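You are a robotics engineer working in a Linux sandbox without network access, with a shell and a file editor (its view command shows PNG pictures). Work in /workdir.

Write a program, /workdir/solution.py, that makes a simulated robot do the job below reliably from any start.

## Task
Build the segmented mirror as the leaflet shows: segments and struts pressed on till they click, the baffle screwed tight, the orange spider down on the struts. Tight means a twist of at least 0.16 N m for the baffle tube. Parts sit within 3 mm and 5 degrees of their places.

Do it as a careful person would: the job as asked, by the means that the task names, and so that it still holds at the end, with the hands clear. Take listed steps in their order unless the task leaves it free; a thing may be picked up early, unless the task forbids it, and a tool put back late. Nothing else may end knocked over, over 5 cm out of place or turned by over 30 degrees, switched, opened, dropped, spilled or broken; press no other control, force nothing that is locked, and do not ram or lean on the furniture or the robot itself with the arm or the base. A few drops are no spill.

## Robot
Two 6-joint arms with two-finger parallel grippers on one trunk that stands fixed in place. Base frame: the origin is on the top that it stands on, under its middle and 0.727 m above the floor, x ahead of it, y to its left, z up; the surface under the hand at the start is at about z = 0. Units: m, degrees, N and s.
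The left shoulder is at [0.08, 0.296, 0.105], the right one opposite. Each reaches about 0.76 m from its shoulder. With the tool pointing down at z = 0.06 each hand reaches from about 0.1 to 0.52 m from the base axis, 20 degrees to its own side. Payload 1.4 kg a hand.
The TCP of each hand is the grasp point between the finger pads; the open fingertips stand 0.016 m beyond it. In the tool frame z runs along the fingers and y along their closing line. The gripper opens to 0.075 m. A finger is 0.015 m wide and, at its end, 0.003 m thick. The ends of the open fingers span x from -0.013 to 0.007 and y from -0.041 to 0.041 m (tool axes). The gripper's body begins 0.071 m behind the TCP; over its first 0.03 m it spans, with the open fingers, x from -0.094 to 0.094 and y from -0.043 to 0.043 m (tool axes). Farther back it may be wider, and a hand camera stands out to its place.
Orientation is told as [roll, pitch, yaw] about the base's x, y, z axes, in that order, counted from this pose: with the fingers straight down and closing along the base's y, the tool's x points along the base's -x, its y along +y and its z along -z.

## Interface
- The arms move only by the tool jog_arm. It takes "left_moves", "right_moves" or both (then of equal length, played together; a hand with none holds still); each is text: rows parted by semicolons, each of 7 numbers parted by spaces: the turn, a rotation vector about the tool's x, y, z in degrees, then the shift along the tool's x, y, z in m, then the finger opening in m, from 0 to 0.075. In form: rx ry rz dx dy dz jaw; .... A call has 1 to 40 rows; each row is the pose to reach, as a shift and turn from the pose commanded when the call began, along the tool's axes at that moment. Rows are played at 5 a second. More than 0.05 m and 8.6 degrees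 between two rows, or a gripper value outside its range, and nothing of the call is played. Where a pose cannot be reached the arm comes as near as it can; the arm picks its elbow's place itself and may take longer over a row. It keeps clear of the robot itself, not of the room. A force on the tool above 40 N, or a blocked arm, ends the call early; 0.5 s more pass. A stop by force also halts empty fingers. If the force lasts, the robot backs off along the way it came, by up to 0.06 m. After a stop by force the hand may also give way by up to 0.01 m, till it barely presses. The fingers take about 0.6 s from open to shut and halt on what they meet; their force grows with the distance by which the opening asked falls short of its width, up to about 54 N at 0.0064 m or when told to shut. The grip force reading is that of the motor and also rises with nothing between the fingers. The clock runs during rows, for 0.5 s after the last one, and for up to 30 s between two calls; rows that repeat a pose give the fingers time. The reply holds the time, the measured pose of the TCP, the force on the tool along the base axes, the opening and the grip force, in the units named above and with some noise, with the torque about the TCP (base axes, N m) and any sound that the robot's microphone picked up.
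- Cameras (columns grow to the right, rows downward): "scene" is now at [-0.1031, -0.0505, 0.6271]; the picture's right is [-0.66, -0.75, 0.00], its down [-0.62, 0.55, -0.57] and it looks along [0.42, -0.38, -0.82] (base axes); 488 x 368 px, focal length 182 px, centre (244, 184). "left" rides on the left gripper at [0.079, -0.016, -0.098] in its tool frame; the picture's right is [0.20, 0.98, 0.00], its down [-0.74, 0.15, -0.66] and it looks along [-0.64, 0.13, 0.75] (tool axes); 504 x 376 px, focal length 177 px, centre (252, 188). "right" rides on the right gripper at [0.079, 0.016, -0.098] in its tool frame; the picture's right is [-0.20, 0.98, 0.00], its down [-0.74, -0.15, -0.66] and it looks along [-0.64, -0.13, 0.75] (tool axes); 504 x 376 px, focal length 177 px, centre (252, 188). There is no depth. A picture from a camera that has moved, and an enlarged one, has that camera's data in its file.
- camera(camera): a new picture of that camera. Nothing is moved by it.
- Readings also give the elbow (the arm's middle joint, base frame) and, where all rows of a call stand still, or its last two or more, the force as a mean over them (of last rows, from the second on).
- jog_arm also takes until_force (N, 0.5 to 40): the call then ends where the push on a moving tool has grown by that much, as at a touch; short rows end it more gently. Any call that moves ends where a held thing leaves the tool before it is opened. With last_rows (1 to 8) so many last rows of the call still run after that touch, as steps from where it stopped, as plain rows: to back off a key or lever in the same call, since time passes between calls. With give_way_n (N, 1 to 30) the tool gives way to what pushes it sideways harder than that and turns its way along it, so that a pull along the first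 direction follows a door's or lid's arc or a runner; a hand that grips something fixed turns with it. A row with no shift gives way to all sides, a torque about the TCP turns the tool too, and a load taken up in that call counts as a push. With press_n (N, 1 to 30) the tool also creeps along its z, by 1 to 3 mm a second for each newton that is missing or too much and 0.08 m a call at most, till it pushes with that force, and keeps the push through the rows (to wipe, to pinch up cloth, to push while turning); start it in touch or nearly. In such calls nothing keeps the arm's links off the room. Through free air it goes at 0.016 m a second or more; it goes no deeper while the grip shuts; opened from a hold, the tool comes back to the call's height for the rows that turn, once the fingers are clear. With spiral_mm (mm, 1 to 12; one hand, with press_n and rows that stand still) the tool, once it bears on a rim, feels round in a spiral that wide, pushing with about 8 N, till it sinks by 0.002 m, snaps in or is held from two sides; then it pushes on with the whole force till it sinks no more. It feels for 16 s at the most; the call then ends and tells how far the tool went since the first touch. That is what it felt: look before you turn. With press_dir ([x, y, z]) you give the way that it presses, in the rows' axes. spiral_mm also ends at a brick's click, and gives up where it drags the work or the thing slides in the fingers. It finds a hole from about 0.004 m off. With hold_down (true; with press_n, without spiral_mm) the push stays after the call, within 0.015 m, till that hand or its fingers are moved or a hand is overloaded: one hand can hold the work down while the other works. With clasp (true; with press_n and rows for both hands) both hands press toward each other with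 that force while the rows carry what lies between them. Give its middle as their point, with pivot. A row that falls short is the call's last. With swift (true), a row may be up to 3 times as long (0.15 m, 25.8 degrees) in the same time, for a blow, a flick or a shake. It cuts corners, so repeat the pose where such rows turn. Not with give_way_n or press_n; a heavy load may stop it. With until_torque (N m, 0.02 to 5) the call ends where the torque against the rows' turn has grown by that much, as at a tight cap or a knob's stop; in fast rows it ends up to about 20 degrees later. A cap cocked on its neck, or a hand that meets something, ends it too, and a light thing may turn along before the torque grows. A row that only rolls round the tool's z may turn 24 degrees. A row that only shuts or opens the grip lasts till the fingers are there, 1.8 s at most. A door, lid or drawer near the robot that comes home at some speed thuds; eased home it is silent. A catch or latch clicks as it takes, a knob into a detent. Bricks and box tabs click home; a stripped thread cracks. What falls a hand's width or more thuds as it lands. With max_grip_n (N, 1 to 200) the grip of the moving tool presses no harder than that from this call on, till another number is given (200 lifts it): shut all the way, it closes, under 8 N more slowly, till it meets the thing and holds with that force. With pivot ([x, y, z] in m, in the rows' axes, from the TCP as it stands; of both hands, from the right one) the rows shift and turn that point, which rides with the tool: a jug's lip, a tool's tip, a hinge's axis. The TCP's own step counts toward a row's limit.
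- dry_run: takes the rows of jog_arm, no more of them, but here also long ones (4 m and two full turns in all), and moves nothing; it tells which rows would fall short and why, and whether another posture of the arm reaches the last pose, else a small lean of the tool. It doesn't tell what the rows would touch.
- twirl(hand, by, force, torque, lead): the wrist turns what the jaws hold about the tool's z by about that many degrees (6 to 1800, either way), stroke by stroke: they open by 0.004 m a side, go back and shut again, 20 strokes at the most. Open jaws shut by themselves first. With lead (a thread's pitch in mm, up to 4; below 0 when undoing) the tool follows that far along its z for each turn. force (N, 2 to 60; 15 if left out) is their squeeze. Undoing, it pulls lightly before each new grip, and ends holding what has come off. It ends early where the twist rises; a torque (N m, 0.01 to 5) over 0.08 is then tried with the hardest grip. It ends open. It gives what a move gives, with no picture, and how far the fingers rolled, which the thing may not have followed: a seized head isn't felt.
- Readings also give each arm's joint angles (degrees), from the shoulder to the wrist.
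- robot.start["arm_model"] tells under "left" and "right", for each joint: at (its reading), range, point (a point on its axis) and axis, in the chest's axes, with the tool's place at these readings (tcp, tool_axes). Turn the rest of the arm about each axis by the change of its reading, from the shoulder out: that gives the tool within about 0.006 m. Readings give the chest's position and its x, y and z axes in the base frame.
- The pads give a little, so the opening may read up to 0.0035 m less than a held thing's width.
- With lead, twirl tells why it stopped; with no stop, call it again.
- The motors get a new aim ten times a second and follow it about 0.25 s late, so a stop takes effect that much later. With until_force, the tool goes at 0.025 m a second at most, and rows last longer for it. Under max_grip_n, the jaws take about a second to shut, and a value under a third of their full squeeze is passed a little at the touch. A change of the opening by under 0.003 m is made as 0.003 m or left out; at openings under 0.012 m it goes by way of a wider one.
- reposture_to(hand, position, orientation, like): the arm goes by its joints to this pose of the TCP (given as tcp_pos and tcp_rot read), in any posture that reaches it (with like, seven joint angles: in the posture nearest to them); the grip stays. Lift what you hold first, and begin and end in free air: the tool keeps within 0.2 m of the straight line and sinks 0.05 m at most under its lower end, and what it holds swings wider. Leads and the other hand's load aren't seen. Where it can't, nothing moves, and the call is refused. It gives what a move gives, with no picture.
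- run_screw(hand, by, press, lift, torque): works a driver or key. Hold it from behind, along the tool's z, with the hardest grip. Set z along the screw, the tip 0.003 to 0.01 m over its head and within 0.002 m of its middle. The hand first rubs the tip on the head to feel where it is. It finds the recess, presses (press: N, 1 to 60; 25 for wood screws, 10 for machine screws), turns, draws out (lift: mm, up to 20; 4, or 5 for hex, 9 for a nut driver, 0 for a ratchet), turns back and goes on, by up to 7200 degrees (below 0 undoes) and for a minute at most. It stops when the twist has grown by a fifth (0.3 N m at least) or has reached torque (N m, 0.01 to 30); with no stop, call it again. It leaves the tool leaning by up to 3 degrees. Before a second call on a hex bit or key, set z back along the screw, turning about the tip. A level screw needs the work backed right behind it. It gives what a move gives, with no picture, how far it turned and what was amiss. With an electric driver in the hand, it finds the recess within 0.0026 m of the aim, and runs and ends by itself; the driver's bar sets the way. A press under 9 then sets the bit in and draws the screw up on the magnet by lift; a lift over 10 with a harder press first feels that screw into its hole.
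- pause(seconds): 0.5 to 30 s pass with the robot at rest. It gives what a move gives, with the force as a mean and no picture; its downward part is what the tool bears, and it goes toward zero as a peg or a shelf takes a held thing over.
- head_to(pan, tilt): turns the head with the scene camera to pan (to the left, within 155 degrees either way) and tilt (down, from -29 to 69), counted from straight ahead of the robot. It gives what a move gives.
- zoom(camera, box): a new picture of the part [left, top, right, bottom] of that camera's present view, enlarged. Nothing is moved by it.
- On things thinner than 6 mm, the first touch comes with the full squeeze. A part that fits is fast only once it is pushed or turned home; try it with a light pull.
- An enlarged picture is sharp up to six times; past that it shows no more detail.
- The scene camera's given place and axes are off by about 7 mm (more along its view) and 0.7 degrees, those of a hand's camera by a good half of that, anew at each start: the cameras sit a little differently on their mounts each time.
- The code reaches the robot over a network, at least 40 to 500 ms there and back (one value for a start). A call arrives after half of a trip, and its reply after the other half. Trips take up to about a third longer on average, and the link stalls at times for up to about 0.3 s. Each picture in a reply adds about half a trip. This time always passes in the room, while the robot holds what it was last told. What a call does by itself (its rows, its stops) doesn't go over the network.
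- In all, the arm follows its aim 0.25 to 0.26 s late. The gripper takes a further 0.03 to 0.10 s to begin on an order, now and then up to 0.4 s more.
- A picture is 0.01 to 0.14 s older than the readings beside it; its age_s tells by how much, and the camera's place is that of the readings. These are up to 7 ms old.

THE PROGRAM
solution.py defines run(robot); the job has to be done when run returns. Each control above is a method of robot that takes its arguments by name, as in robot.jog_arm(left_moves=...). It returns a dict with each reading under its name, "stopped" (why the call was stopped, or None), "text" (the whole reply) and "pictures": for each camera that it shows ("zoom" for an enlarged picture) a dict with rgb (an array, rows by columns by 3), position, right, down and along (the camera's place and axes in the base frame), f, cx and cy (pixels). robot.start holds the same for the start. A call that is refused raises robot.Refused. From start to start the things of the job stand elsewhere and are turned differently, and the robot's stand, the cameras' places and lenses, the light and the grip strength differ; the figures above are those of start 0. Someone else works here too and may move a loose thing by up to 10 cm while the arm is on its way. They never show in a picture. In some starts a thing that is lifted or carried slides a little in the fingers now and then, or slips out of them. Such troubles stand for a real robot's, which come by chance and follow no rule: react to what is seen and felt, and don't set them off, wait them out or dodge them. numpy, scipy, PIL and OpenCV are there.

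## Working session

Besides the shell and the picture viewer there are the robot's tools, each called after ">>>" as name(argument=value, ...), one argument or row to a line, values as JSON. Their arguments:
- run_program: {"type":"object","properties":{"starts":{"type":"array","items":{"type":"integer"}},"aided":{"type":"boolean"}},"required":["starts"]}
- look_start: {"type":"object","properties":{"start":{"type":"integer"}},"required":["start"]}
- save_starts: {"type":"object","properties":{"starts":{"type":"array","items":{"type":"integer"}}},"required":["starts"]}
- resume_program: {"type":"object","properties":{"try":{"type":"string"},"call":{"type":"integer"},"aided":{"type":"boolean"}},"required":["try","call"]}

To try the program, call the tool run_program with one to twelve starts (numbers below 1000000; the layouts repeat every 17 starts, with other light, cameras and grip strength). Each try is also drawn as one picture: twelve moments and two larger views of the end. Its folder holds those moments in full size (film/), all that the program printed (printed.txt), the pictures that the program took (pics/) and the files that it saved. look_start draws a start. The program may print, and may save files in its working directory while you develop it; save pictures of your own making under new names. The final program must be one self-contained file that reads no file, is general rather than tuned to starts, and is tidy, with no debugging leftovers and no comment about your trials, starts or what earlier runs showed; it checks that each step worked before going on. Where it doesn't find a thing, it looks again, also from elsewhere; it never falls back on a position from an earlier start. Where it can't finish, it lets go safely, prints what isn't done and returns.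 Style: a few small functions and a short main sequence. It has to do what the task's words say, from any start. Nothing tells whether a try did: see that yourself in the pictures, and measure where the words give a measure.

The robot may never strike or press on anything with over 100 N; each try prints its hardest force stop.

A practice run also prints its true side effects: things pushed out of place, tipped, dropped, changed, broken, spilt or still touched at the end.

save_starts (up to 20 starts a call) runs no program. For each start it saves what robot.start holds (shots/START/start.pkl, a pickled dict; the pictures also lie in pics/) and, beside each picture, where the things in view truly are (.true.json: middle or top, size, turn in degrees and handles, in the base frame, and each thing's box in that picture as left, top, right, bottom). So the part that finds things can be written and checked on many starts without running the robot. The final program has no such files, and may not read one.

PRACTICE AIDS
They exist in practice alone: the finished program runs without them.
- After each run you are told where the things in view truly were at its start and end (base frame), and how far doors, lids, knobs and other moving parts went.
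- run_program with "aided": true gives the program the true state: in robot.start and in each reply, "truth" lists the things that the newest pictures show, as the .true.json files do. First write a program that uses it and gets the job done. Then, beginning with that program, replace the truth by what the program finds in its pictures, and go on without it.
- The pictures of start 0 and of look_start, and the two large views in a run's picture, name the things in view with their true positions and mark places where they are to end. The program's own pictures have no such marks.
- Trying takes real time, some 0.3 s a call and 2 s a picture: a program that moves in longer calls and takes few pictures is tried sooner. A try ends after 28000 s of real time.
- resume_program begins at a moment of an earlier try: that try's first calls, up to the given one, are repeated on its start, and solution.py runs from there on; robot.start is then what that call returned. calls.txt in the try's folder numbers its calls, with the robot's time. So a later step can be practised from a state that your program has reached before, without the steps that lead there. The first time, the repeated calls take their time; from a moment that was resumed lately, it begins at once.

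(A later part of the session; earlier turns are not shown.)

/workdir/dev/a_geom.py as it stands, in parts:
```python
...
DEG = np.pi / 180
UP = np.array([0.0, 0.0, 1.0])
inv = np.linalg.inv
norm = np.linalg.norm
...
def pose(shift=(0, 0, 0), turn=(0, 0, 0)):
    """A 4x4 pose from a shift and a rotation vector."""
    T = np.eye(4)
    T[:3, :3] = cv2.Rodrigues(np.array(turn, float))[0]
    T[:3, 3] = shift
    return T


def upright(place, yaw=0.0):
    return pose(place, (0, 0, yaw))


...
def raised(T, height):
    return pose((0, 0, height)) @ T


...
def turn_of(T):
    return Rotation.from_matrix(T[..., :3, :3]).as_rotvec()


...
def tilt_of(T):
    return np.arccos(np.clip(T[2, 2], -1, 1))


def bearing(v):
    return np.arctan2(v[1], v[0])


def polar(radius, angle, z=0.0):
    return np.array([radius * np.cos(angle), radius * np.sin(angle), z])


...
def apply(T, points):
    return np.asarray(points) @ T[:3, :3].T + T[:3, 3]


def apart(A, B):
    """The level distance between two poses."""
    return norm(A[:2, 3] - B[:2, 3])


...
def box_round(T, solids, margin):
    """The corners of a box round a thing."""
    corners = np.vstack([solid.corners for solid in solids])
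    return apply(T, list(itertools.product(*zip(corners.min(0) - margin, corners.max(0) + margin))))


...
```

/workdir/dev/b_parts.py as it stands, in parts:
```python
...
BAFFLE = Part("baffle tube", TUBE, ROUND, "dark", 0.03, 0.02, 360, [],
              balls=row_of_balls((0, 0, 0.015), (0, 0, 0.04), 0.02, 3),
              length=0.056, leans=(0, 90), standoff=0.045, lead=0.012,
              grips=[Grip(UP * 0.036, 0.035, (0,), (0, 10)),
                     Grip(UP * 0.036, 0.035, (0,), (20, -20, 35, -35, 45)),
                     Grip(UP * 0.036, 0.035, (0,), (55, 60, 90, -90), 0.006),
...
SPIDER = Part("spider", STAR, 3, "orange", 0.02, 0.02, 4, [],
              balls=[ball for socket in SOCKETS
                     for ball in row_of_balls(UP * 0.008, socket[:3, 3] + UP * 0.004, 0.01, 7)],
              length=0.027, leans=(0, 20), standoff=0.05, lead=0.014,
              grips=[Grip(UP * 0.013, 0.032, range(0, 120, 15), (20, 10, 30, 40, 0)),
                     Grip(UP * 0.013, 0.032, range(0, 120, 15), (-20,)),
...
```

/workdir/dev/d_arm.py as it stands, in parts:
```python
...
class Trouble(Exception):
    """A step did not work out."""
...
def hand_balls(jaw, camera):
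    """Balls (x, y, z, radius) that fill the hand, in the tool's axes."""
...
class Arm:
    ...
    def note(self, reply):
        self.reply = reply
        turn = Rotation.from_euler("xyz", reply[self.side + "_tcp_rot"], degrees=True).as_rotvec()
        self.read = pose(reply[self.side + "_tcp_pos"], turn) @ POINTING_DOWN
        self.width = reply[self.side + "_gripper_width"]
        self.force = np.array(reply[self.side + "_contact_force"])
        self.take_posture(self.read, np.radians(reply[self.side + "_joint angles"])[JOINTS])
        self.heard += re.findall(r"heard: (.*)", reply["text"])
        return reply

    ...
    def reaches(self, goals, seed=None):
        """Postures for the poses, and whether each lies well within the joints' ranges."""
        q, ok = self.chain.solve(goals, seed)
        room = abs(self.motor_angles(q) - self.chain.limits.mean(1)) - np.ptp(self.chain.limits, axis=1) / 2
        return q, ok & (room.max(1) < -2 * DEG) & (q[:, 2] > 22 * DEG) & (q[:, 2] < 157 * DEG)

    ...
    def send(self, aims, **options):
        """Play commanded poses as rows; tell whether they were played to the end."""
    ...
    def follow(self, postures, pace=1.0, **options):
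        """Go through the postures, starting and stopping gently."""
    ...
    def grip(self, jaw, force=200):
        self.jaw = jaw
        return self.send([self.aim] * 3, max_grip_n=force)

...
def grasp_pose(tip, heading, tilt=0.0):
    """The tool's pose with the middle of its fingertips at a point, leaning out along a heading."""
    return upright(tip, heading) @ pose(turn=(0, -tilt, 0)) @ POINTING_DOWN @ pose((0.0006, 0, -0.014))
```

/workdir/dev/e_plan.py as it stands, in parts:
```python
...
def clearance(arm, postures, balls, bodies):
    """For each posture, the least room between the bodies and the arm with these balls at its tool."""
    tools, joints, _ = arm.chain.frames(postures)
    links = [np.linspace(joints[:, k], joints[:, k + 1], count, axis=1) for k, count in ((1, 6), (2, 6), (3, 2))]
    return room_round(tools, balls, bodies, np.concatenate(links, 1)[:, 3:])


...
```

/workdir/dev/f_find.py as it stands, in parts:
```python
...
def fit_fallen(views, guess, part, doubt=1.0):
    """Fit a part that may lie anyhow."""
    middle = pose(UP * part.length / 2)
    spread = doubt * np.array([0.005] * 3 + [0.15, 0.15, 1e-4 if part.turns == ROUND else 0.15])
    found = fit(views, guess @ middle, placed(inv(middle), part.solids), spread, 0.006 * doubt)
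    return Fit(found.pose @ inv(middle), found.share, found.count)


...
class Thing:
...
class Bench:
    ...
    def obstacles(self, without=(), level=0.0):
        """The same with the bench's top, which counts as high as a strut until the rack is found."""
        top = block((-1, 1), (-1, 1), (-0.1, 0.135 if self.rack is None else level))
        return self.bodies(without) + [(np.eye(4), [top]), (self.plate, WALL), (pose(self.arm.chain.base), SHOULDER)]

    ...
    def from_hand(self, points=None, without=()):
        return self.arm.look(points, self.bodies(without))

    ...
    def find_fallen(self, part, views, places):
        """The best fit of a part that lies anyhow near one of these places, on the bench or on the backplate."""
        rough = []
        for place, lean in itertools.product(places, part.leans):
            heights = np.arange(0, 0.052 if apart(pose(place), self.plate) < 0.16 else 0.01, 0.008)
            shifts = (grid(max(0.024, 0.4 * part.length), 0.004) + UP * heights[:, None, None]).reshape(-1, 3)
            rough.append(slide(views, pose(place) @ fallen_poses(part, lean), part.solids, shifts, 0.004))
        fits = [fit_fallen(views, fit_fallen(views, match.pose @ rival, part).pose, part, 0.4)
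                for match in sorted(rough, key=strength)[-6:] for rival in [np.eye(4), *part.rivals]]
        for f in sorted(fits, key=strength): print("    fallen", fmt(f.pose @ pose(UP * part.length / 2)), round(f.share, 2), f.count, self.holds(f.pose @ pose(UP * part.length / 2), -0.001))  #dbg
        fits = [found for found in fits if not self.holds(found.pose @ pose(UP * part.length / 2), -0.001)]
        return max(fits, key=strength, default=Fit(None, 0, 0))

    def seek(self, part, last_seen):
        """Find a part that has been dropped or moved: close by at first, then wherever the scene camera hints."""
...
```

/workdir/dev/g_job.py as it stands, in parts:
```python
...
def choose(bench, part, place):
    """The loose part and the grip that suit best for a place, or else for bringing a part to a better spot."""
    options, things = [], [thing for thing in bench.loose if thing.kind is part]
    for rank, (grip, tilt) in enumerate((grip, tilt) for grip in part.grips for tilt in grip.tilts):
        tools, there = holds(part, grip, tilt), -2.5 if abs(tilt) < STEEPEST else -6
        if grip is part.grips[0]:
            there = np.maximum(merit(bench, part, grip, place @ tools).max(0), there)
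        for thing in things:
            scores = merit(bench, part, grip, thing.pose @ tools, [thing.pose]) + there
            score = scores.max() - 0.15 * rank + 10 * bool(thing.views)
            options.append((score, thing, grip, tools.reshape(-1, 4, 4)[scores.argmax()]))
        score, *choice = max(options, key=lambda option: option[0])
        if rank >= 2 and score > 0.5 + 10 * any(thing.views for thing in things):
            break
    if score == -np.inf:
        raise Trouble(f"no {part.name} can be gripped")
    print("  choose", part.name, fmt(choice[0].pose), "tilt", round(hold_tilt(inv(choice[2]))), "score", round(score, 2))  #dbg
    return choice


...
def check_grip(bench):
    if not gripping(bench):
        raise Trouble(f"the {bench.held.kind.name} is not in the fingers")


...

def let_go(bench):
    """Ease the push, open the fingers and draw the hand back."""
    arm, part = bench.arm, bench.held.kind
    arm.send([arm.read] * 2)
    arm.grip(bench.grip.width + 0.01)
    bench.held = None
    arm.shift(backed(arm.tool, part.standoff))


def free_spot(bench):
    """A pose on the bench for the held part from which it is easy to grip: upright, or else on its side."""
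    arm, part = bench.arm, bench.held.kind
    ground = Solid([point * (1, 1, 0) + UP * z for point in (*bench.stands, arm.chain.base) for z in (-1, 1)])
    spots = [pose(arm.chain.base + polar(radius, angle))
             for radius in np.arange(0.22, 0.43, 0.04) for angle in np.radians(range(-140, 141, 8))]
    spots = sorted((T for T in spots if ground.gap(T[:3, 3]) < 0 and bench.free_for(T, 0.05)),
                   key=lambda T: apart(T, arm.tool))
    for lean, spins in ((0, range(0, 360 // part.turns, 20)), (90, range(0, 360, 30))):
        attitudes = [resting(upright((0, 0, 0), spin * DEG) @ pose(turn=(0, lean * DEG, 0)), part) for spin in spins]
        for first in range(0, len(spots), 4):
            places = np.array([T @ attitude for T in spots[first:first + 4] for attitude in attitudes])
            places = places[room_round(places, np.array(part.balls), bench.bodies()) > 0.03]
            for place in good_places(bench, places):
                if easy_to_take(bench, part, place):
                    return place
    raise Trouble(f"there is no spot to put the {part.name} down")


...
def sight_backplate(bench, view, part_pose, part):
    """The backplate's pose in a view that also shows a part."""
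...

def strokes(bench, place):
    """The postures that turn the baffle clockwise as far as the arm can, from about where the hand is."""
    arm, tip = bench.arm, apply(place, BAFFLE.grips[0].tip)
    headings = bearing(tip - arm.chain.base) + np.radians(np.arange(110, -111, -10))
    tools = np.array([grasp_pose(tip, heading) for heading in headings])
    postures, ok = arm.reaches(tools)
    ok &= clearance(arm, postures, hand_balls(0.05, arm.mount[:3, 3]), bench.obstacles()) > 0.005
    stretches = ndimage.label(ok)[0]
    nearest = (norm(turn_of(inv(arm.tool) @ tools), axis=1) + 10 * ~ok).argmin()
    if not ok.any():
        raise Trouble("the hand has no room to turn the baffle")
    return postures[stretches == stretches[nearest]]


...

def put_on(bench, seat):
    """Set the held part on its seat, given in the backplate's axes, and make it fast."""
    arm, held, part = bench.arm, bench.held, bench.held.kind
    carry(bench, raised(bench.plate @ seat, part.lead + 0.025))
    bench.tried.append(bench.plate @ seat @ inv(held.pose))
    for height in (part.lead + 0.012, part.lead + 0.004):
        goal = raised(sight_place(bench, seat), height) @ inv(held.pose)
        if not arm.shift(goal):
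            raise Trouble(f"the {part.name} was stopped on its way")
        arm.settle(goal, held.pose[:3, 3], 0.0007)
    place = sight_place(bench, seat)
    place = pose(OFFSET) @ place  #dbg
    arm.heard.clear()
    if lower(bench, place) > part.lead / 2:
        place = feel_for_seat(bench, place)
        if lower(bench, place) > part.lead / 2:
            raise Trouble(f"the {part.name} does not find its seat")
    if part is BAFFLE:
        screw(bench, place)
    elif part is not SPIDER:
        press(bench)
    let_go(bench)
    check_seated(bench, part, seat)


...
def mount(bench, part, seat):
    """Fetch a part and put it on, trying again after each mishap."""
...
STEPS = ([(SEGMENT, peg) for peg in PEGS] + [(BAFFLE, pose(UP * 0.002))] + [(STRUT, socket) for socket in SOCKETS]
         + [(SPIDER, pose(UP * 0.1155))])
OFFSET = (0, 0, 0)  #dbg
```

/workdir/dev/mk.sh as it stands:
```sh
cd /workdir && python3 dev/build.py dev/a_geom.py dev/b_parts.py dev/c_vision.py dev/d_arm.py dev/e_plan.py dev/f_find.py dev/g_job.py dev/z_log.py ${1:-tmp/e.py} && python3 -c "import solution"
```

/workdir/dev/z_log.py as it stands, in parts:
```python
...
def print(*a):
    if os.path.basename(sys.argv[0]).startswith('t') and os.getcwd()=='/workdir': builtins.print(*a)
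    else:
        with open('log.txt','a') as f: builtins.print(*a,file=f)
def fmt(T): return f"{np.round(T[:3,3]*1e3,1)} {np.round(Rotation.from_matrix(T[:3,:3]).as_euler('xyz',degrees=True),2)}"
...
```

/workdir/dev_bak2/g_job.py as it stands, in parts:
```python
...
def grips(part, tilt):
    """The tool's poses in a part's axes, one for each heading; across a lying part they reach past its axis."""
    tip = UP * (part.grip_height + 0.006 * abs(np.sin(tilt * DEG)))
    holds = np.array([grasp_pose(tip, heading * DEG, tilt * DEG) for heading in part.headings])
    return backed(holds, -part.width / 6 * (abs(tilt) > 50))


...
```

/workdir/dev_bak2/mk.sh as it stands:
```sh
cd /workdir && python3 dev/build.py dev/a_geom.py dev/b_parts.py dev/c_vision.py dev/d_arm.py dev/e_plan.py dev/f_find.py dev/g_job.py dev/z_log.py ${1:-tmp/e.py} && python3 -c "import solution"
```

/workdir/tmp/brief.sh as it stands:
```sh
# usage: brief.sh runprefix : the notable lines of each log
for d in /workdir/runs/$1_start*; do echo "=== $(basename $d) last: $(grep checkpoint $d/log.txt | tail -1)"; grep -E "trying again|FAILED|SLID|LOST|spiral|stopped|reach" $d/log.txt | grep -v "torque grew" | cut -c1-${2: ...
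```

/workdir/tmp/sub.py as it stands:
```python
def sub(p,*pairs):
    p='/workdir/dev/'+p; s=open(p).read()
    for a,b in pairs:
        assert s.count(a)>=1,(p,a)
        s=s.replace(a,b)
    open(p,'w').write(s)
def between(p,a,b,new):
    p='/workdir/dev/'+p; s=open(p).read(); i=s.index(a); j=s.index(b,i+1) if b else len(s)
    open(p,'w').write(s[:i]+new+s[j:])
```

```bash
cd /workdir/tmp; cat > p3.py <<'E'
from sub import *
sub('g_job.py',('spots = [pose(arm.chain.base + polar(radius, angle))','spots = [upright(arm.chain.base + polar(radius, angle), angle)'),
('(90, range(0, 360, 30))','(90, range(0, 360, 15))'))
E
python3 p3.py; cd ..; sh dev/mk.sh;  python3 -W ignore tmp/t1.py 2>&1 | tail -36
```

```text
024_start7
  choose spider [ 679.7 -592.1   -0.2] [ -0.25  -0.42 105.91] tilt 45 score -3.23
   spot [ 266.7 -375.3    0. ] [  0.   0. 100.] tool [ 245.9 -277.8   13.2] [180.  45. 120.] 0.5
  choose spider [ 266.7 -375.3    0. ] [  0.   0. 100.] tilt 20 score 1.55
   direct 0.2
024_start5 flipped
  choose mirror segment [119.1 161.   16.2] [-179.99    0.02   40.8 ] tilt 140 score 3.24
   spot [274.1  38.5  24.9] [ 53. -90.   0.] tool [273.4  44.6  32.3] [138.07  41.56  22.21] 9.4
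  choose mirror segment [274.1  38.5  24.9] [ 53. -90.   0.] tilt 45 score 6.71
   spot [294.    0.6   0. ] [ 0.  0. 68.] tool [292.5  10.8  19.2] [-180.   45.   98.] 0.5
  choose mirror segment [294.    0.6   0. ] [ 0.  0. 68.] tilt 10 score 0.79
   direct 0.1
023_start12 flipped
  choose mirror segment [ 250.4 -274.8   16.1] [179.7   -0.03  36.1 ] tilt 140 score 2.7
there is no spot to put the mirror segment down
023_start0 flipped
  choose mirror segment [ 216.6 -316.6   16. ] [179.95  -0.04  38.65] tilt 140 score 3.07
   spot [ 337.8 -492.5   24.9] [ 90.  30. -21.] tool [ 335.4 -486.8   32.3] [138.07  41.56  38.21] 12.8
  choose mirror segment [ 337.8 -492.5   24.9] [ 90.  30. -21.] tilt 45 score 6.71
   spot [ 335.  -499.9    0. ] [ 0.  0. 24.] tool [ 324.7 -498.9   19.2] [180.  45. 174.] 0.8
  choose mirror segment [ 335.  -499.9    0. ] [ 0.  0. 24.] tilt 10 score 1.03
   direct 0.2
024_start4 flipped
  choose baffle tube [ 187.6 -180.6   56.1] [179.95   0.69   0.97] tilt 135 score 3.05
   spot [ 167.6 -130.    17.4] [-90.  30. -83.] tool [ 175.5 -127.3   23.8] [-159.25   43.08 -158.49] 2.4
  choose baffle tube [ 167.6 -130.    17.4] [-90.  30. -83.] tilt 60 score 7.09
   spot [220.  -95.1   0. ] [ 0.  0. 37.] tool [ 222.7 -101.8   44.7] [180.  60. -68.] 0.6
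  choose baffle tube [220.  -95.1   0. ] [ 0.  0. 37.] tilt 10 score 1.45
   direct 0.2
023_start9 flipped
  choose baffle tube [ 63.1 138.1  55.9] [-179.21   -0.27   -0.74] tilt 135 score 3.09
   spot [254.8 350.1  17.4] [ 90.  60. 155.] tool [259.8 356.8  23.8] [ 159.25   43.08 -129.51] 2.2
  choose baffle tube [254.8 350.1  17.4] [ 90.  60. 155.] tilt 55 score 7.24
   spot [304.2 389.1   0. ] [  0.   0. 110.] tool [301.3 382.9  45. ] [-180.   55. -115.] 0.6
  choose baffle tube [304.2 389.1   0. ] [  0.   0. 110.] tilt 0 score 1.6
   direct 0.3
```

```bash
cd /workdir/tmp; cat > p4.py <<'E'
from sub import *
sub('g_job.py',('''    options, things = [], [thing for thing in bench.loose if thing.kind is part]
''','''    options, things = [], [thing for thing in bench.loose if thing.kind is part]
    things = [thing for thing in things if apart(thing.pose, bench.plate) < 0.1] or things
'''),
('''            score = scores.max() - 0.15 * rank + 10 * bool(thing.views)
            options.append((score, thing, grip, tools.reshape(-1, 4, 4)[scores.argmax()]))
''','''            options.append((scores.max() - 0.15 * rank, thing, grip, tools.reshape(-1, 4, 4)[scores.argmax()]))
'''),
('if rank >= 2 and score > 0.5 + 10 * any(thing.views for thing in things):','if rank >= 2 and score > 0.5:'))
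between('g_job.py','def strokes','def put_on','''def sweep(bench, place):
    """The postures that turn the baffle clockwise as far as the arm can, from about where the hand is."""
    arm, tip = bench.arm, apply(place, BAFFLE.grips[0].tip)
    headings = bearing(tip - arm.chain.base) + np.radians(np.arange(110, -111, -10))
    tools = np.array([grasp_pose(tip, heading) for heading in headings])
    postures, ok = arm.reaches(tools)
    ok &= clearance(arm, postures, hand_balls(0.05, arm.mount[:3, 3]), bench.obstacles()) > 0.005
    if not ok.any():
        raise Trouble("the hand has no room to turn the baffle")
    stretches = ndimage.label(ok)[0]
    nearest = (norm(turn_of(inv(arm.tool) @ tools), axis=1) + 10 * ~ok).argmin()
    return postures[stretches == stretches[nearest]]


def stroke(bench, postures, **options):
    """Grip the baffle anew at the first posture and turn it through them; tell how far it went."""
    arm = bench.arm
    arm.send([arm.read])
    arm.grip(bench.grip.width + 0.013)
    arm.follow(postures[abs(postures - arm.q).max(1).argmin()::-1])
    arm.grip(0, force=30)
    check_grip(bench)
    arm.follow(postures, **options)
    return abs(arm.q - postures[0])[5]


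def resists(arm):
    """Whether what the fingers hold stands a firm twist."""
    arm.send([arm.aim @ pose(turn=(0, 0, 3 * DEG))] * 3)
    print("      proof", arm.reply[arm.side + "_ft_torque"])  #dbg
    return arm.twist > 0.33


def screw(bench, place):
    """Turn the baffle down its thread until it is tight; undo it if it jams at the start."""
    arm, postures, turns = bench.arm, sweep(bench, place), 0
    for _ in range(40):
        turns += stroke(bench, postures, until_torque=0.4) / (2 * np.pi)
        print("      stroke", round(turns * 360), arm.reply["stopped"], arm.reply[arm.side + "_ft_torque"], arm.force, fmt(inv(place) @ arm.tool))  #dbg
        if (arm.reply["stopped"] or arm.twist > 0.25) and resists(arm) or turns > 5:
            break
    if turns < 1.5:
        for _ in range(2 + int(2 * np.pi * turns / max(np.ptp(postures[:, 5]), 0.5))):
            stroke(bench, postures[::-1])
        raise Trouble("the baffle jammed on its thread")
    if arm.twist < 0.33:
        raise Trouble("the baffle does not get tight")


def check_seated(bench, part, seat):
    """See from a picture that a part sits on its seat; if not, it counts as loose again."""
    place = bench.plate @ seat
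    view = bench.from_hand(box_round(place, part.solids, 0.04))
    seen = max((fit_fallen([view], raised(place, rise), part, 0.5) for rise in (0, 0.006, 0.012)), key=strength)
    miss = inv(sight_backplate(bench, view, seen.pose, part) @ seat) @ seen.pose
    print("    seated", part.name, fmt(miss), round(seen.share, 2), seen.count)  #dbg
    if seen.share < 0.4:
        bench.seek(part, place)
    elif norm(miss[:3, 3]) > 0.004 or tilt_of(miss) > 2.5 * DEG:
        bench.loose.append(Thing(part, seen.pose, (view,)))
    else:
        return
    raise Trouble(f"the {part.name} is not down on its seat")


''')
sub('g_job.py',('''    let_go(bench)
    check_seated(bench, part, seat)
''','''    let_go(bench)
    if part is SPIDER:
        check_seated(bench, part, seat)
'''),('pose(UP * 0.1155)','pose(UP * 0.1165)'))
sub('d_arm.py',('''        self.force = np.array(reply[self.side + "_contact_force"])
''','''        self.force, self.twist = np.array(reply[self.side + "_contact_force"]), reply[self.side + "_ft_torque"][2]
'''))
sub('f_find.py',('''            heights = np.arange(0, 0.052 if apart(pose(place), self.plate) < 0.16 else 0.01, 0.008)
''','''            heights = np.arange(0, top if apart(pose(place), self.plate) < 0.16 else 0.01, 0.008)
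'''),('''        rough = []
        for place, lean''','''        rough, top = [], 0.16 if part is SPIDER else 0.052
        for place, lean'''))
E
python3 p4.py; cd ..; sh dev/mk.sh
```

```text
(no output)
```

>>> run_program(
  starts=[4,5,6,7,12,14],
  aided=true,
)

```text
start 4: the program ran to its end; ended at 750 s after 500 calls; force stops 0; side effects: none; picture: runs/026_start4/film.png
truly, at the start (base frame, m): secondary mirror spider middle [0.469, -0.613, 0.014], turned -38.0 degrees; mirror segment middle [0.317, -0.38, 0.008], turned -120.0 degrees; mirror segment middle [0.363, -0.484, 0.008], turned 139.0 degrees; mirror segment middle [0.249, -0.102, 0.008], turned -60.0 degrees; mirror segment middle [0.285, -0.187, 0.008], turned 173.0 degrees; mirror segment middle [0.254, 0.029, 0.008], turned -49.0 degrees; mirror segment middle [0.148, -0.04, 0.008], turned -127.0 degrees; baffle tube middle [0.168, -0.178, 0.028], turned -80.0 degrees; carbon strut middle [0.513, -0.4, 0.069], turned -45.0 degrees; carbon strut middle [0.548, -0.435, 0.069], turned -45.0 degrees; carbon strut middle [0.583, -0.47, 0.069], turned -45.0 degrees; leaflet middle [0.54, -0.069, 0.133], turned -50.0 degrees
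truly, at the end (base frame, m): secondary mirror spider middle [0.426, -0.239, 0.159], turned -45.0 degrees; mirror segment middle [0.46, -0.241, 0.04], turned -45.0 degrees; mirror segment middle [0.36, -0.268, 0.04], turned -164.0 degrees; mirror segment middle [0.447, -0.291, 0.04], turned -106.0 degrees; mirror segment middle [0.397, -0.305, 0.04], turned -165.0 degrees; mirror segment middle [0.373, -0.218, 0.04], turned -105.0 degrees; mirror segment middle [0.424, -0.204, 0.04], turned 135.0 degrees; baffle tube middle [0.41, -0.255, 0.056], turned -99.0 degrees; carbon strut middle [0.474, -0.191, 0.094], turned 0.0 degrees; carbon strut middle [0.323, -0.231, 0.094], turned -15.0 degrees; carbon strut middle [0.433, -0.341, 0.094], turned -32.0 degrees; leaflet middle [0.54, -0.069, 0.133], turned -50.0 degrees

start 5: the program ran to its end; ended at 87 s after 47 calls; force stops 0; side effects: none; picture: runs/026_start5/film.png
truly, at the start (base frame, m): secondary mirror spider middle [0.596, 0.358, 0.014], turned 98.0 degrees; mirror segment middle [0.103, 0.162, 0.008], turned -139.0 degrees; mirror segment middle [0.425, 0.162, 0.008], turned -42.0 degrees; mirror segment middle [0.298, -0.048, 0.008], turned 104.0 degrees; mirror segment middle [0.23, 0.198, 0.008], turned 28.0 degrees; mirror segment middle [0.34, 0.103, 0.008], turned -43.0 degrees; mirror segment middle [0.258, 0.045, 0.008], turned 154.0 degrees; baffle tube middle [0.392, 0.516, 0.028], turned -89.0 degrees; carbon strut middle [0.47, 0.442, 0.069], turned 45.0 degrees; carbon strut middle [0.506, 0.477, 0.069], turned 45.0 degrees; carbon strut middle [0.541, 0.513, 0.069], turned 45.0 degrees; leaflet middle [0.224, 0.578, 0.133], turned 48.0 degrees
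truly, at the end (base frame, m): secondary mirror spider middle [0.596, 0.358, 0.014], turned 98.0 degrees; mirror segment middle [0.103, 0.162, 0.008], turned -139.0 degrees; mirror segment middle [0.425, 0.162, 0.008], turned -42.0 degrees; mirror segment middle [0.298, -0.048, 0.008], turned 104.0 degrees; mirror segment middle [0.23, 0.198, 0.008], turned 28.0 degrees; mirror segment middle [0.34, 0.103, 0.008], turned -43.0 degrees; mirror segment middle [0.258, 0.045, 0.008], turned 154.0 degrees; baffle tube middle [0.392, 0.516, 0.028], turned -89.0 degrees; carbon strut middle [0.47, 0.442, 0.069], turned 45.0 degrees; carbon strut middle [0.506, 0.477, 0.069], turned 45.0 degrees; carbon strut middle [0.541, 0.513, 0.069], turned 45.0 degrees; leaflet middle [0.224, 0.578, 0.133], turned 48.0 degrees

start 6: the program ran to its end; ended at 754 s after 494 calls; force stops 0; side effects: none; picture: runs/026_start6/film.png
truly, at the start (base frame, m): secondary mirror spider middle [0.633, -0.553, 0.014], turned 41.0 degrees; mirror segment middle [0.255, -0.384, 0.008], turned -90.0 degrees; mirror segment middle [0.081, -0.098, 0.008], turned 27.0 degrees; mirror segment middle [0.291, -0.112, 0.008], turned 118.0 degrees; mirror segment middle [0.184, -0.033, 0.008], turned 49.0 degrees; mirror segment middle [0.234, -0.246, 0.008], turned 8.0 degrees; mirror segment middle [0.261, 0.066, 0.008], turned -41.0 degrees; baffle tube middle [0.396, -0.368, 0.028], turned -77.0 degrees; carbon strut middle [0.477, -0.364, 0.069], turned -45.0 degrees; carbon strut middle [0.513, -0.4, 0.069], turned -45.0 degrees; carbon strut middle [0.548, -0.435, 0.069], turned -45.0 degrees; leaflet middle [0.527, -0.07, 0.133], turned -45.0 degrees
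truly, at the end (base frame, m): secondary mirror spider middle [0.353, -0.214, 0.159], turned 75.0 degrees; mirror segment middle [0.388, -0.169, 0.04], turned -105.0 degrees; mirror segment middle [0.338, -0.182, 0.04], turned 15.0 degrees; mirror segment middle [0.361, -0.269, 0.04], turned 135.0 degrees; mirror segment middle [0.412, -0.256, 0.04], turned -46.0 degrees; mirror segment middle [0.325, -0.233, 0.04], turned 75.0 degrees; mirror segment middle [0.425, -0.206, 0.04], turned -45.0 degrees; baffle tube middle [0.375, -0.219, 0.056], turned -8.0 degrees; carbon strut middle [0.438, -0.156, 0.094], turned -1.0 degrees; carbon strut middle [0.288, -0.196, 0.094], turned 15.0 degrees; carbon strut middle [0.398, -0.306, 0.094], turned -30.0 degrees; leaflet middle [0.527, -0.07, 0.133], turned -45.0 degrees

start 7: the program ran to its end; ended at 763 s after 532 calls; force stops 0; side effects: none; picture: runs/026_start7/film.png
truly, at the start (base frame, m): secondary mirror spider middle [0.666, -0.573, 0.014], turned 16.0 degrees; mirror segment middle [0.368, -0.443, 0.008], turned -139.0 degrees; mirror segment middle [0.063, -0.093, 0.008], turned 151.0 degrees; mirror segment middle [0.193, -0.192, 0.008], turned 143.0 degrees; mirror segment middle [0.245, -0.119, 0.008], turned -142.0 degrees; mirror segment middle [0.183, -0.364, 0.008], turned -115.0 degrees; mirror segment middle [0.207, -0.047, 0.008], turned 128.0 degrees; baffle tube middle [0.457, -0.469, 0.028], turned -53.0 degrees; carbon strut middle [0.513, -0.4, 0.069], turned -45.0 degrees; carbon strut middle [0.548, -0.435, 0.069], turned -45.0 degrees; carbon strut middle [0.583, -0.47, 0.069], turned -45.0 degrees
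truly, at the end (base frame, m): secondary mirror spider middle [0.388, -0.248, 0.159], turned 75.0 degrees; mirror segment middle [0.424, -0.204, 0.04], turned -105.0 degrees; mirror segment middle [0.373, -0.218, 0.04], turned 135.0 degrees; mirror segment middle [0.36, -0.268, 0.04], turned -165.0 degrees; mirror segment middle [0.46, -0.241, 0.04], turned -165.0 degrees; mirror segment middle [0.397, -0.305, 0.04], turned -45.0 degrees; mirror segment middle [0.447, -0.291, 0.04], turned 75.0 degrees; baffle tube middle [0.41, -0.255, 0.056], turned -26.0 degrees; carbon strut middle [0.474, -0.191, 0.094], turned -1.0 degrees; carbon strut middle [0.323, -0.231, 0.094], turned -15.0 degrees; carbon strut middle [0.433, -0.342, 0.094], turned -32.0 degrees; leaflet middle [0.59, -0.146, 0.133], turned -46.0 degrees

start 12: the program ran to its end; ended at 984 s after 601 calls; force stops 0; side effects: none; picture: runs/026_start12/film.png
truly, at the start (base frame, m): secondary mirror spider middle [0.627, -0.657, 0.014], turned -131.0 degrees; mirror segment middle [0.26, -0.277, 0.008], turned -24.0 degrees; mirror segment middle [0.15, -0.213, 0.008], turned -104.0 degrees; mirror segment middle [0.35, -0.37, 0.008], turned 149.0 degrees; mirror segment middle [0.248, -0.163, 0.008], turned -24.0 degrees; mirror segment middle [0.286, -0.071, 0.008], turned -55.0 degrees; mirror segment middle [0.103, -0.028, 0.008], turned 69.0 degrees; baffle tube middle [0.443, -0.505, 0.028], turned -161.0 degrees; carbon strut middle [0.513, -0.4, 0.069], turned -45.0 degrees; carbon strut middle [0.548, -0.435, 0.069], turned -45.0 degrees; carbon strut middle [0.583, -0.47, 0.069], turned -45.0 degrees; coil shield middle [-0.113, 0.156, 0.01], turned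 -45.0 degrees
truly, at the end (base frame, m): secondary mirror spider middle [0.427, -0.239, 0.159], turned -45.0 degrees; mirror segment middle [0.373, -0.218, 0.04], turned -105.0 degrees; mirror segment middle [0.397, -0.305, 0.04], turned -105.0 degrees; mirror segment middle [0.424, -0.204, 0.04], turned 75.0 degrees; mirror segment middle [0.46, -0.241, 0.04], turned -45.0 degrees; mirror segment middle [0.447, -0.291, 0.04], turned -105.0 degrees; mirror segment middle [0.36, -0.268, 0.04], turned -46.0 degrees; baffle tube middle [0.41, -0.255, 0.056], turned -113.0 degrees; carbon strut middle [0.474, -0.191, 0.094], turned 3.0 degrees; carbon strut middle [0.323, -0.231, 0.094], turned 0.0 degrees; carbon strut middle [0.433, -0.341, 0.094], turned -32.0 degrees; leaflet middle [0.56, -0.128, 0.133], turned -45.0 degrees; coil shield middle [-0.113, 0.156, 0.01], turned -45.0 degrees

start 14: the program ran to its end; ended at 916 s after 629 calls; force stops 0; side effects: none; picture: runs/026_start14/film.png
truly, at the start (base frame, m): secondary mirror spider middle [0.524, -0.612, 0.014], turned 149.0 degrees; mirror segment middle [0.333, -0.407, 0.008], turned 105.0 degrees; mirror segment middle [0.395, -0.477, 0.008], turned 177.0 degrees; mirror segment middle [0.191, -0.242, 0.008], turned 25.0 degrees; mirror segment middle [0.235, -0.143, 0.008], turned 49.0 degrees; mirror segment middle [0.358, 0.076, 0.008], turned -87.0 degrees; mirror segment middle [0.24, -0.36, 0.008], turned 155.0 degrees; baffle tube middle [0.704, -0.386, 0.028], turned -161.0 degrees; carbon strut middle [0.513, -0.4, 0.069], turned -45.0 degrees; carbon strut middle [0.548, -0.435, 0.069], turned -45.0 degrees; carbon strut middle [0.583, -0.47, 0.069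], turned -45.0 degrees; leaflet middle [0.574, -0.103, 0.133], turned -37.0 degrees
truly, at the end (base frame, m): secondary mirror spider middle [0.426, -0.239, 0.159], turned -45.0 degrees; mirror segment middle [0.373, -0.218, 0.04], turned -165.0 degrees; mirror segment middle [0.447, -0.291, 0.04], turned -165.0 degrees; mirror segment middle [0.36, -0.268, 0.04], turned -46.0 degrees; mirror segment middle [0.46, -0.241, 0.04], turned 75.0 degrees; mirror segment middle [0.397, -0.305, 0.04], turned -105.0 degrees; mirror segment middle [0.424, -0.204, 0.04], turned 135.0 degrees; baffle tube middle [0.41, -0.255, 0.056], turned -109.0 degrees; carbon strut middle [0.474, -0.191, 0.094], turned -16.0 degrees; carbon strut middle [0.323, -0.231, 0.094], turned -15.0 degrees; carbon strut middle [0.433, -0.341, 0.094], turned -32.0 degrees; leaflet middle [0.574, -0.103, 0.133], turned -37.0 degrees
```

```bash
cd /workdir; sh tmp/brief.sh 026 200 14; grep -h "seated spider" runs/026_start*/log.txt; grep -h -B1 proof runs/026_start*/log.txt | cut -c1-150
```

```text
=== 026_start12 last: == checkpoint 11 call 601 clock 983.5
    held [-1.  -0.4 -2. ] [-2.08  0.11  5.18] 0.23 42 | [0.  0.6 0.4] [-0.32 22.26 -0.06] 0.90 154 | SLID
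   . 247.2 tool [ 94.6 -25.8  36.3] [ -0.02  -9.8  159.76] F [ 0.6 -0.5  2.1] w 0.0643 0.1 ["right hand out of reach, approached as far as the arm can: row 4 (row 4: the arm would meet the robot's bod
the hand was stopped on its way to the mirror segment; trying again
   . 330.0 tool [ 97.1 -24.9  36.7] [  0.08 -10.2  158.94] F [ 1.3 -1.   1.3] w 0.0643 0.1 ["right hand out of reach, approached as far as the arm can: row 4 (row 4: the arm would meet the robot's bod
the hand was stopped on its way to the mirror segment; trying again
    held [-0.1  0.   0.1] [ 0.45 -0.01  0.24] 0.62 63 | [ 7.2  3.6 -8.1] [-0.79 -1.61 -0.64] 0.69 88 | SLID
      spiral [-1.8 -1.1  4.6] [-1.95 -0.31  1.57] ['chest position: [0.0001, -0.0, 0.105]', 'chest axes: [[1.0, 0.0, 0.0001], [0.0, 1.0, -0.0001], [-0.0001, 0.0001, 1.0]]', 'head pan, tilt: [-12.3, 51
the mirror segment did not click; trying again
=== 026_start14 last: == checkpoint 11 call 629 clock 915.7
the mirror segment was not where it had been; trying again
      spiral [-0.4 -0.6  8.5] [ 1.3  -0.98  0.14] ['chest position: [0.0, 0.0001, 0.1051]', 'chest axes: [[1.0, 0.0, 0.0001], [0.0, 1.0, -0.0001], [-0.0001, 0.0001, 1.0]]', 'head pan, tilt: [-16.7, 51
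the baffle tube does not find its seat; trying again
   . 783.8 tool [ 450.2 -339.   114.7] [ -0.3  -41.46   1.22] F [-0.4  0.3  1.6] w 0.0107 60.3 ['the right tool went since the first touch: [0.0003, -0.0009, -0.0144]', 'stopped in row 3 (right hand):
      spiral [-1.6  0.6  1.5] [-0.76  0.87  0.29] ['chest axes: [[1.0, 0.0, 0.0], [0.0, 1.0, 0.0], [0.0, 0.0, 1.0]]', 'head pan, tilt: [-16.7, 51.6]', 'stopped in row 3 (right hand): it sank and bears
   . 823.4 tool [ 438.8 -263.7  206.1] [ -1.86 -31.08  14.43] F [-1.9 -0.7 -2.9] w 0.0 46.1 ['heard: thud', 'stopped in row 17 (right hand): the held thing left the tool; the commanded pose is now the
the arm was stopped on its way; trying again
      LOST at [ 449.8 -261.8  183. ] [-2.57 -0.54 43.91] 0.0
   . 907.8 tool [ 426.5 -247.6  174. ] [  0.84 -41.82 -30.18] F [1.5 2.6 4.6] w 0.0302 59.2 ['the right tool went since the first touch: [-0.0001, 0.0011, -0.0107]', 'stopped in row 3 (right hand): it
      spiral [0.  1.1 0.8] [-1.43 -0.48 -0.56] ['chest axes: [[1.0, 0.0, 0.0], [0.0, 1.0, 0.0], [0.0, 0.0, 1.0]]', 'head pan, tilt: [-16.7, 51.6]', 'stopped in row 3 (right hand): it sank and bears ag
=== 026_start4 last: == checkpoint 11 call 500 clock 750.0
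   . 688.0 tool [ 440.6 -343.3  113.3] [ -1.51 -46.13   0.14] F [ 7.  -0.7 -0.1] w 0.0108 57.3 ['the right tool went since the first touch: [0.0006, 0.0008, -0.0021]', 'heard: snap', 'stopped in row 3
      spiral [-5.2 -4.6  0.9] [-2.5  5.5 -0.8] ['head pan, tilt: [-20.4, 52.9]', 'heard: snap', 'stopped in row 3 (right hand): it sank and bears again, or is held from two sides; the commanded pose i
=== 026_start5 last: == checkpoint 0 call 35 clock 33.7
no mirror segment can be gripped; trying again
FAILED the mirror segment could not be put on
=== 026_start6 last: == checkpoint 11 call 494 clock 753.8
=== 026_start7 last: == checkpoint 11 call 532 clock 763.0
   . 657.4 tool [ 430.  -340.8  115.5] [  0.63 -40.2   -0.31] F [ 2.7 -1.   3.5] w 0.0107 59.9 ['the right tool went since the first touch: [-0.0003, -0.0006, -0.0151]', 'stopped in row 3 (right hand)
      spiral [1.3 0.7 1.6] [-0.69 -0.03 -0.  ] ['chest axes: [[1.0, 0.0, 0.0], [0.0, 1.0, 0.0], [0.0, 0.0, 1.0]]', 'head pan, tilt: [-43.3, 51.9]', 'stopped in row 3 (right hand): it sank and bears ag
    seated spider [-0.5 -0.3  1.2] [0.03 0.09 0.09] 0.95 183
    seated spider [-0.3  1.4  1.3] [-0.19  0.42 -0.41] 0.86 166
    seated spider [-0.8  0.1  1.1] [ 0.02 -0.18  0.01] 0.88 168
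    seated spider [-0.  -0.8  1.1] [ 0.   -0.06  0.24] 0.93 189
    seated spider [-0.2 -1.   1.4] [-0.35  0.66  0.06] 0.83 167
      stroke 1025 stopped in row 40 (right hand): the torque grew by the amount asked; the commanded pose is now the measured one [0.01, -0.44, -0.03]
      proof [-0.04, 0.3, 0.34]
--
      stroke 1025 stopped in row 38 (right hand): the torque grew by the amount asked; the commanded pose is now the measured one [-0.01, -0.06, -0.1]
      proof [0.06, -0.18, 0.32]
--
      stroke 1026 stopped in row 3 (right hand): the torque grew by the amount asked; the commanded pose is now the measured one [0.0, 0.02, -0.18] [3
      proof [0.04, -0.02, 0.34]
--
      stroke 1015 stopped in row 37 (right hand): the torque grew by the amount asked; the commanded pose is now the measured one [0.08, 0.01, -0.03] 
      proof [-0.02, 0.31, 0.5]
--
      stroke 1010 stopped in row 37 (right hand): the torque grew by the amount asked; the commanded pose is now the measured one [0.05, -0.08, -0.1] 
      proof [-0.11, 0.25, 0.37]
--
      stroke 1028 stopped in row 40 (right hand): the torque grew by the amount asked; the commanded pose is now the measured one [-0.03, 0.0, -0.05] 
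      proof [0.0, 0.08, 0.45]
```

```bash
cd /workdir; head -40 runs/026_start5/log.txt | cut -c1-200; for s in 4 7; do awk '/checkpoint 9/{f=1} /checkpoint 10/{f=0} f' runs/026_start$s/log.txt | cut -c1-170; done; grep -h "choose strut" runs/02[3456]_start*/log.txt | awk '{print $(NF-2)}' | tr '\n' ' '
```

```text
    backplate 0.92 [321.  339.4  29.2] [ 0.15 -0.28 15.05] 0.96 295 0.98
    fingers [ 0.4  0.8 -7.4] [-0.  0.  0.] 0.7508437248828608 0.6733870967741935
    plate [321.1 337.7  28.1] [ 1.06  3.05 17.35] 0.85 0.96 367
    plate [338.6 338.   29.3] [ 0.57  0.95 17.42] 0.98 0.97 356
    plate [340.8 338.3  28.5] [-0.33  0.27 15.49] 0.94 0.95 344
    plate [341.  339.3  28.3] [-0.32 -0.11 15.74] 0.97 0.97 333
    plate [341.4 339.8  28.8] [ 0.08 -0.03 15.16] 0.99 0.98 319
    leaflet [230.4  17.8 -29. ] [  0.   0. -86.] 0.6186125720920155 38.35397946970496 [19, 21, 22, 22, 23, 24]
errors [ 0.   -0.12 -0.32 -3.42 -0.32 -1.96  0.   -0.01 -0.02  0.21 -0.01 -0.  ] [ 0.  -0.1 -0.   5.5 11.8  0.8]
    strut rack 0.41 [414.1 439.1  -0. ] [ -0.07   0.08 172.05] 0.2 11 0.04
    strut rack 0.26 [846.9 485.8   0. ] [ 0.22  0.11 44.02] 0.05 16 0.04
    strut rack 0.25 [286.9 229.9  -0. ] [-0.01 -0.31 39.55] 0.15 31 0.14
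    mirror segment 0.98 [357.2 102.9   0.3] [-0.15 -0.49 17.22] 0.97 115 0.98
    mirror segment 0.97 [442.  162.    0.3] [-0.11 -0.51 18.22] 0.99 105 0.99
    mirror segment 0.97 [315.2 -48.2   0.1] [-0.32 -0.23 44.01] 0.98 128 0.98
    mirror segment 0.96 [246.3 197.    0.3] [-0.01 -0.36 28.14] 0.99 126 0.97
    mirror segment 0.96 [274.9  45.    0.2] [-0.21 -0.42 34.03] 0.99 130 0.99
    mirror segment 0.95 [119.1 161.1   0.2] [ 0.01  0.02 40.8 ] 0.86 109 0.98
    baffle tube 0.31 [590.4 377.2  -0. ] [-0.02 -0.06 -0.18] 0.19 18 0.22
    baffle tube 0.25 [203.4 310.3   0. ] [-0.01 -0.    1.78] 0.06 7 0.07
    spider 0.95 [638.1 364.1   0.1] [-0.58 -0.21 68.44] 0.91 214 0.98
    strut rack 0.38 [533.1 468.7   0.1] [-0.16 -0.44 30.25] 0.34 70 0.28
    strut rack 0.28 [417.1 518.1  -0. ] [-0.08  0.03 53.47] 0.2 41 0.21
    baffle tube 0.91 [408.8 517.4  -0.5] [ 0.33 -0.19  2.79] 0.95 124 0.96
  known mirror segment [357.2 102.9   0.3] [-0.15 -0.49 17.22] [(4, 'mirror segment')]
  known mirror segment [442.  162.    0.3] [-0.11 -0.51 18.22] [(4, 'mirror segment')]
  known mirror segment [315.2 -48.2   0.1] [-0.32 -0.23 44.01] [(5, 'mirror segment')]
  known mirror segment [246.3 197.    0.3] [-0.01 -0.36 28.14] [(5, 'mirror segment')]
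  known mirror segment [274.9  45.    0.2] [-0.21 -0.42 34.03] [(5, 'mirror segment')]
  known mirror segment [119.1 161.1   0.2] [ 0.01  0.02 40.8 ] [(5, 'mirror segment')]
  known spider [638.1 364.1   0.1] [-0.58 -0.21 68.44] [(22, 'secondary mirror spider')]
  known baffle tube [408.8 517.4  -0.5] [ 0.33 -0.19  2.79] [(3, 'baffle tube')]
  leaflet true [0.224, 0.578, 0.133] 48.0 found [145.  488.4  -3.4] [ 0.04 -0.07 49.67]
== checkpoint 0 call 35 clock 33.7
no mirror segment can be gripped; trying again
no mirror segment can be gripped; trying again
no mirror segment can be gripped; trying again
no mirror segment can be gripped; trying again
no mirror segment can be gripped; trying again
no mirror segment can be gripped; trying again
== checkpoint 9 call 413 clock 626.0
  choose strut [ 600.5 -473.6    8. ] [  0.     0.   134.88] tilt 40 score 1.15
    locate [-1.1  2.4 -0.2] [ 0.    0.   -0.19] 0.83 176 0.82
    locate [ 0.7 -1.7  0.2] [0.  0.  0.3] 0.85 175 0.85
    held [ 0.8 -0.3 -1.4] [0.08 0.01 0.02] 0.83 96 | [ 0.4  0.2 -7.9] [-0.1   3.57  0.47] 0.74 92 | 
    held [ 0.   0.1 -0.1] [-0.09 -0.    0.12] 0.87 73 | [ 0.1  0.6 -7.2] [-0.27  2.93  0.36] 0.80 73 | 
      plate [-0.3  0.4  0.2] [-0.1   0.19  0.05] 0.77 252
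    held [-0.   0.  -0.1] [-0.03 -0.    0.08] 0.92 76 | [ 0.4  0.6 -7.2] [-0.1   2.33  0.25] 0.88 80 | 
      plate [-0.5 -0.3  0. ] [-0.21  0.13  0.02] 0.75 247
    held [0.1 0.  0. ] [-0.03  0.    0.09] 0.90 74 | [-1.5 -0.2  1.3] [-0.25  2.13  0.27] 0.93 67 | 
      plate [-1.2 -1.2  0.3] [-0.17  0.08 -0.19] 0.74 251
      lower [-1.7 -0.5 20.6] lag 1.1 [ 2.9 -0.8  1.1]
      lower [-0.4  0.2 19.2] lag 1.6 [2.4 0.2 1.7]
      lower [-0.6 -0.3 16.9] lag 1.3 [ 2.3 -0.4  5. ]
      lower [-0.9  0.1 16.2] lag 2.6 [0.5 1.4 5.8]
      lower [-1.4 -0.  15.4] lag 3.8 [-0.9 -0.2 10.1]
      lower [-0.8  0.4 14.9] lag 5.3 [-3.   0.  14.4]
   . 688.0 tool [ 440.6 -343.3  113.3] [ -1.51 -46.13   0.14] F [ 7.  -0.7 -0.1] w 0.0108 57.3 ['the right tool went since the first touch: [0.0006, 0.0008, -0.0021]', 'h
      spiral [-5.2 -4.6  0.9] [-2.5  5.5 -0.8] ['head pan, tilt: [-20.4, 52.9]', 'heard: snap', 'stopped in row 3 (right hand): it sank and bears again, or is held from t
      lower [-0.1 -0.2  0.5] lag 1.6 [ 3.8 -1.7  3.7]
      lower [0.2 0.3 0.3] lag 3.3 [ 1.3 -2.1  7.1]
      lower [ 0.8  0.2 -0.1] lag 4.8 [-1.2 -0.3 11. ]
      lower [ 1.2  0.1 -0.2] lag 6.5 [-3.3 -0.6 11.9]
== checkpoint 9 call 411 clock 607.4
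  choose strut [ 588.9 -468.9    7.5] [  0.     0.   135.19] tilt 40 score 1.15
    locate [-0.5  1.  -0.6] [ 0.    0.   -0.17] 0.78 166 0.81
    locate [ 1.  -2.   0.6] [0.   0.   0.28] 0.79 163 0.86
    held [ 0.9 -1.2 -0.1] [0.08 0.01 0.03] 0.85 99 | [ 2.  -0.6 -4.2] [ 0.19 -0.19 -0.12] 0.75 91 | 
    held [-0.1 -0.1  0.1] [-0.05  0.    0.03] 0.89 75 | [-1.8  0.3 -5.8] [-0.61  5.53  0.53] 0.81 74 | 
      plate [-0.   0.5 -0.3] [-0.02  0.33  0.05] 0.78 254
    held [-0.   0.   0.3] [ 0.02  0.01 -0.03] 0.88 74 | [-3.3 -0.4  3.1] [-0.23  4.44  0.23] 0.94 62 | 
      plate [-0.1  0.4 -0.7] [-0.    0.31  0.03] 0.8 273
    held [ 0.2  0.  -0.6] [-0.05  0.    0.02] 0.93 78 | [-0.8 -0.2  0.2] [-0.23  1.39  0.2 ] 0.91 72 | 
      plate [ 0.1 -0.3 -0.2] [-0.03  0.23 -0.07] 0.76 263
      lower [-2.2  0.3 19.6] lag -0.5 [ 3.  -0.1  1.1]
      lower [-0.1  0.5 18.9] lag 0.7 [-0.4 -0.4  2.1]
      lower [-0.2  0.4 17.4] lag 1.2 [-0.3 -0.1  3.6]
      lower [-0.3  0.3 17. ] lag 2.8 [-0.9  0.4  7.1]
      lower [-0.3  0.3 16.6] lag 4.4 [-2.7  1.  10. ]
      lower [-0.4 -0.5 15.8] lag 5.6 [-4.7  0.8 14.8]
   . 657.4 tool [ 430.  -340.8  115.5] [  0.63 -40.2   -0.31] F [ 2.7 -1.   3.5] w 0.0107 59.9 ['the right tool went since the first touch: [-0.0003, -0.0006, -0.0151]', 
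      spiral [1.3 0.7 1.6] [-0.69 -0.03 -0.  ] ['chest axes: [[1.0, 0.0, 0.0], [0.0, 1.0, 0.0], [0.0, 0.0, 1.0]]', 'head pan, tilt: [-43.3, 51.9]', 'stopped in row 3 (rig
      lower [-0.1 -0.9  1.2] lag 1.6 [0.2 0.2 8.3]
      lower [0.2 0.9 0.6] lag 3.0 [-1.3 -0.1  9.9]
      lower [-0.1 -0.3  0.1] lag 4.5 [-3.5  0.5 14.9]
      lower [ 0.5  0.5 -0.4] lag 5.9 [-6.4 -0.4 16.6]
      press [-6.7  0.9 17.5] []
      press [-8.6  1.2 18.8] []
      press [-7.6 -0.6 19. ] []
      press [-7.6  0.8 18.6] []
      press [-7.9  0.9 18.3] []
   . 666.1 tool [ 433.2 -340.4  108.1] [  0.58 -41.79  -0.17] F [-9.1 -0.6 19.5] w 0.0107 60.0 ['heard: snap']
      press [-9.1 -0.6 19.5] ['snap']
20 20 30 20 20 30 20 20 30 20 20 30 20 20 20 20 20 20 20 20 20 20 30 40 20 20 20 20 20 20 20 20 30 20 30 30 20 20 30 20 30 20 20 20 30 20 30 40 20 30 40 20 20 20 20 30 40 
```

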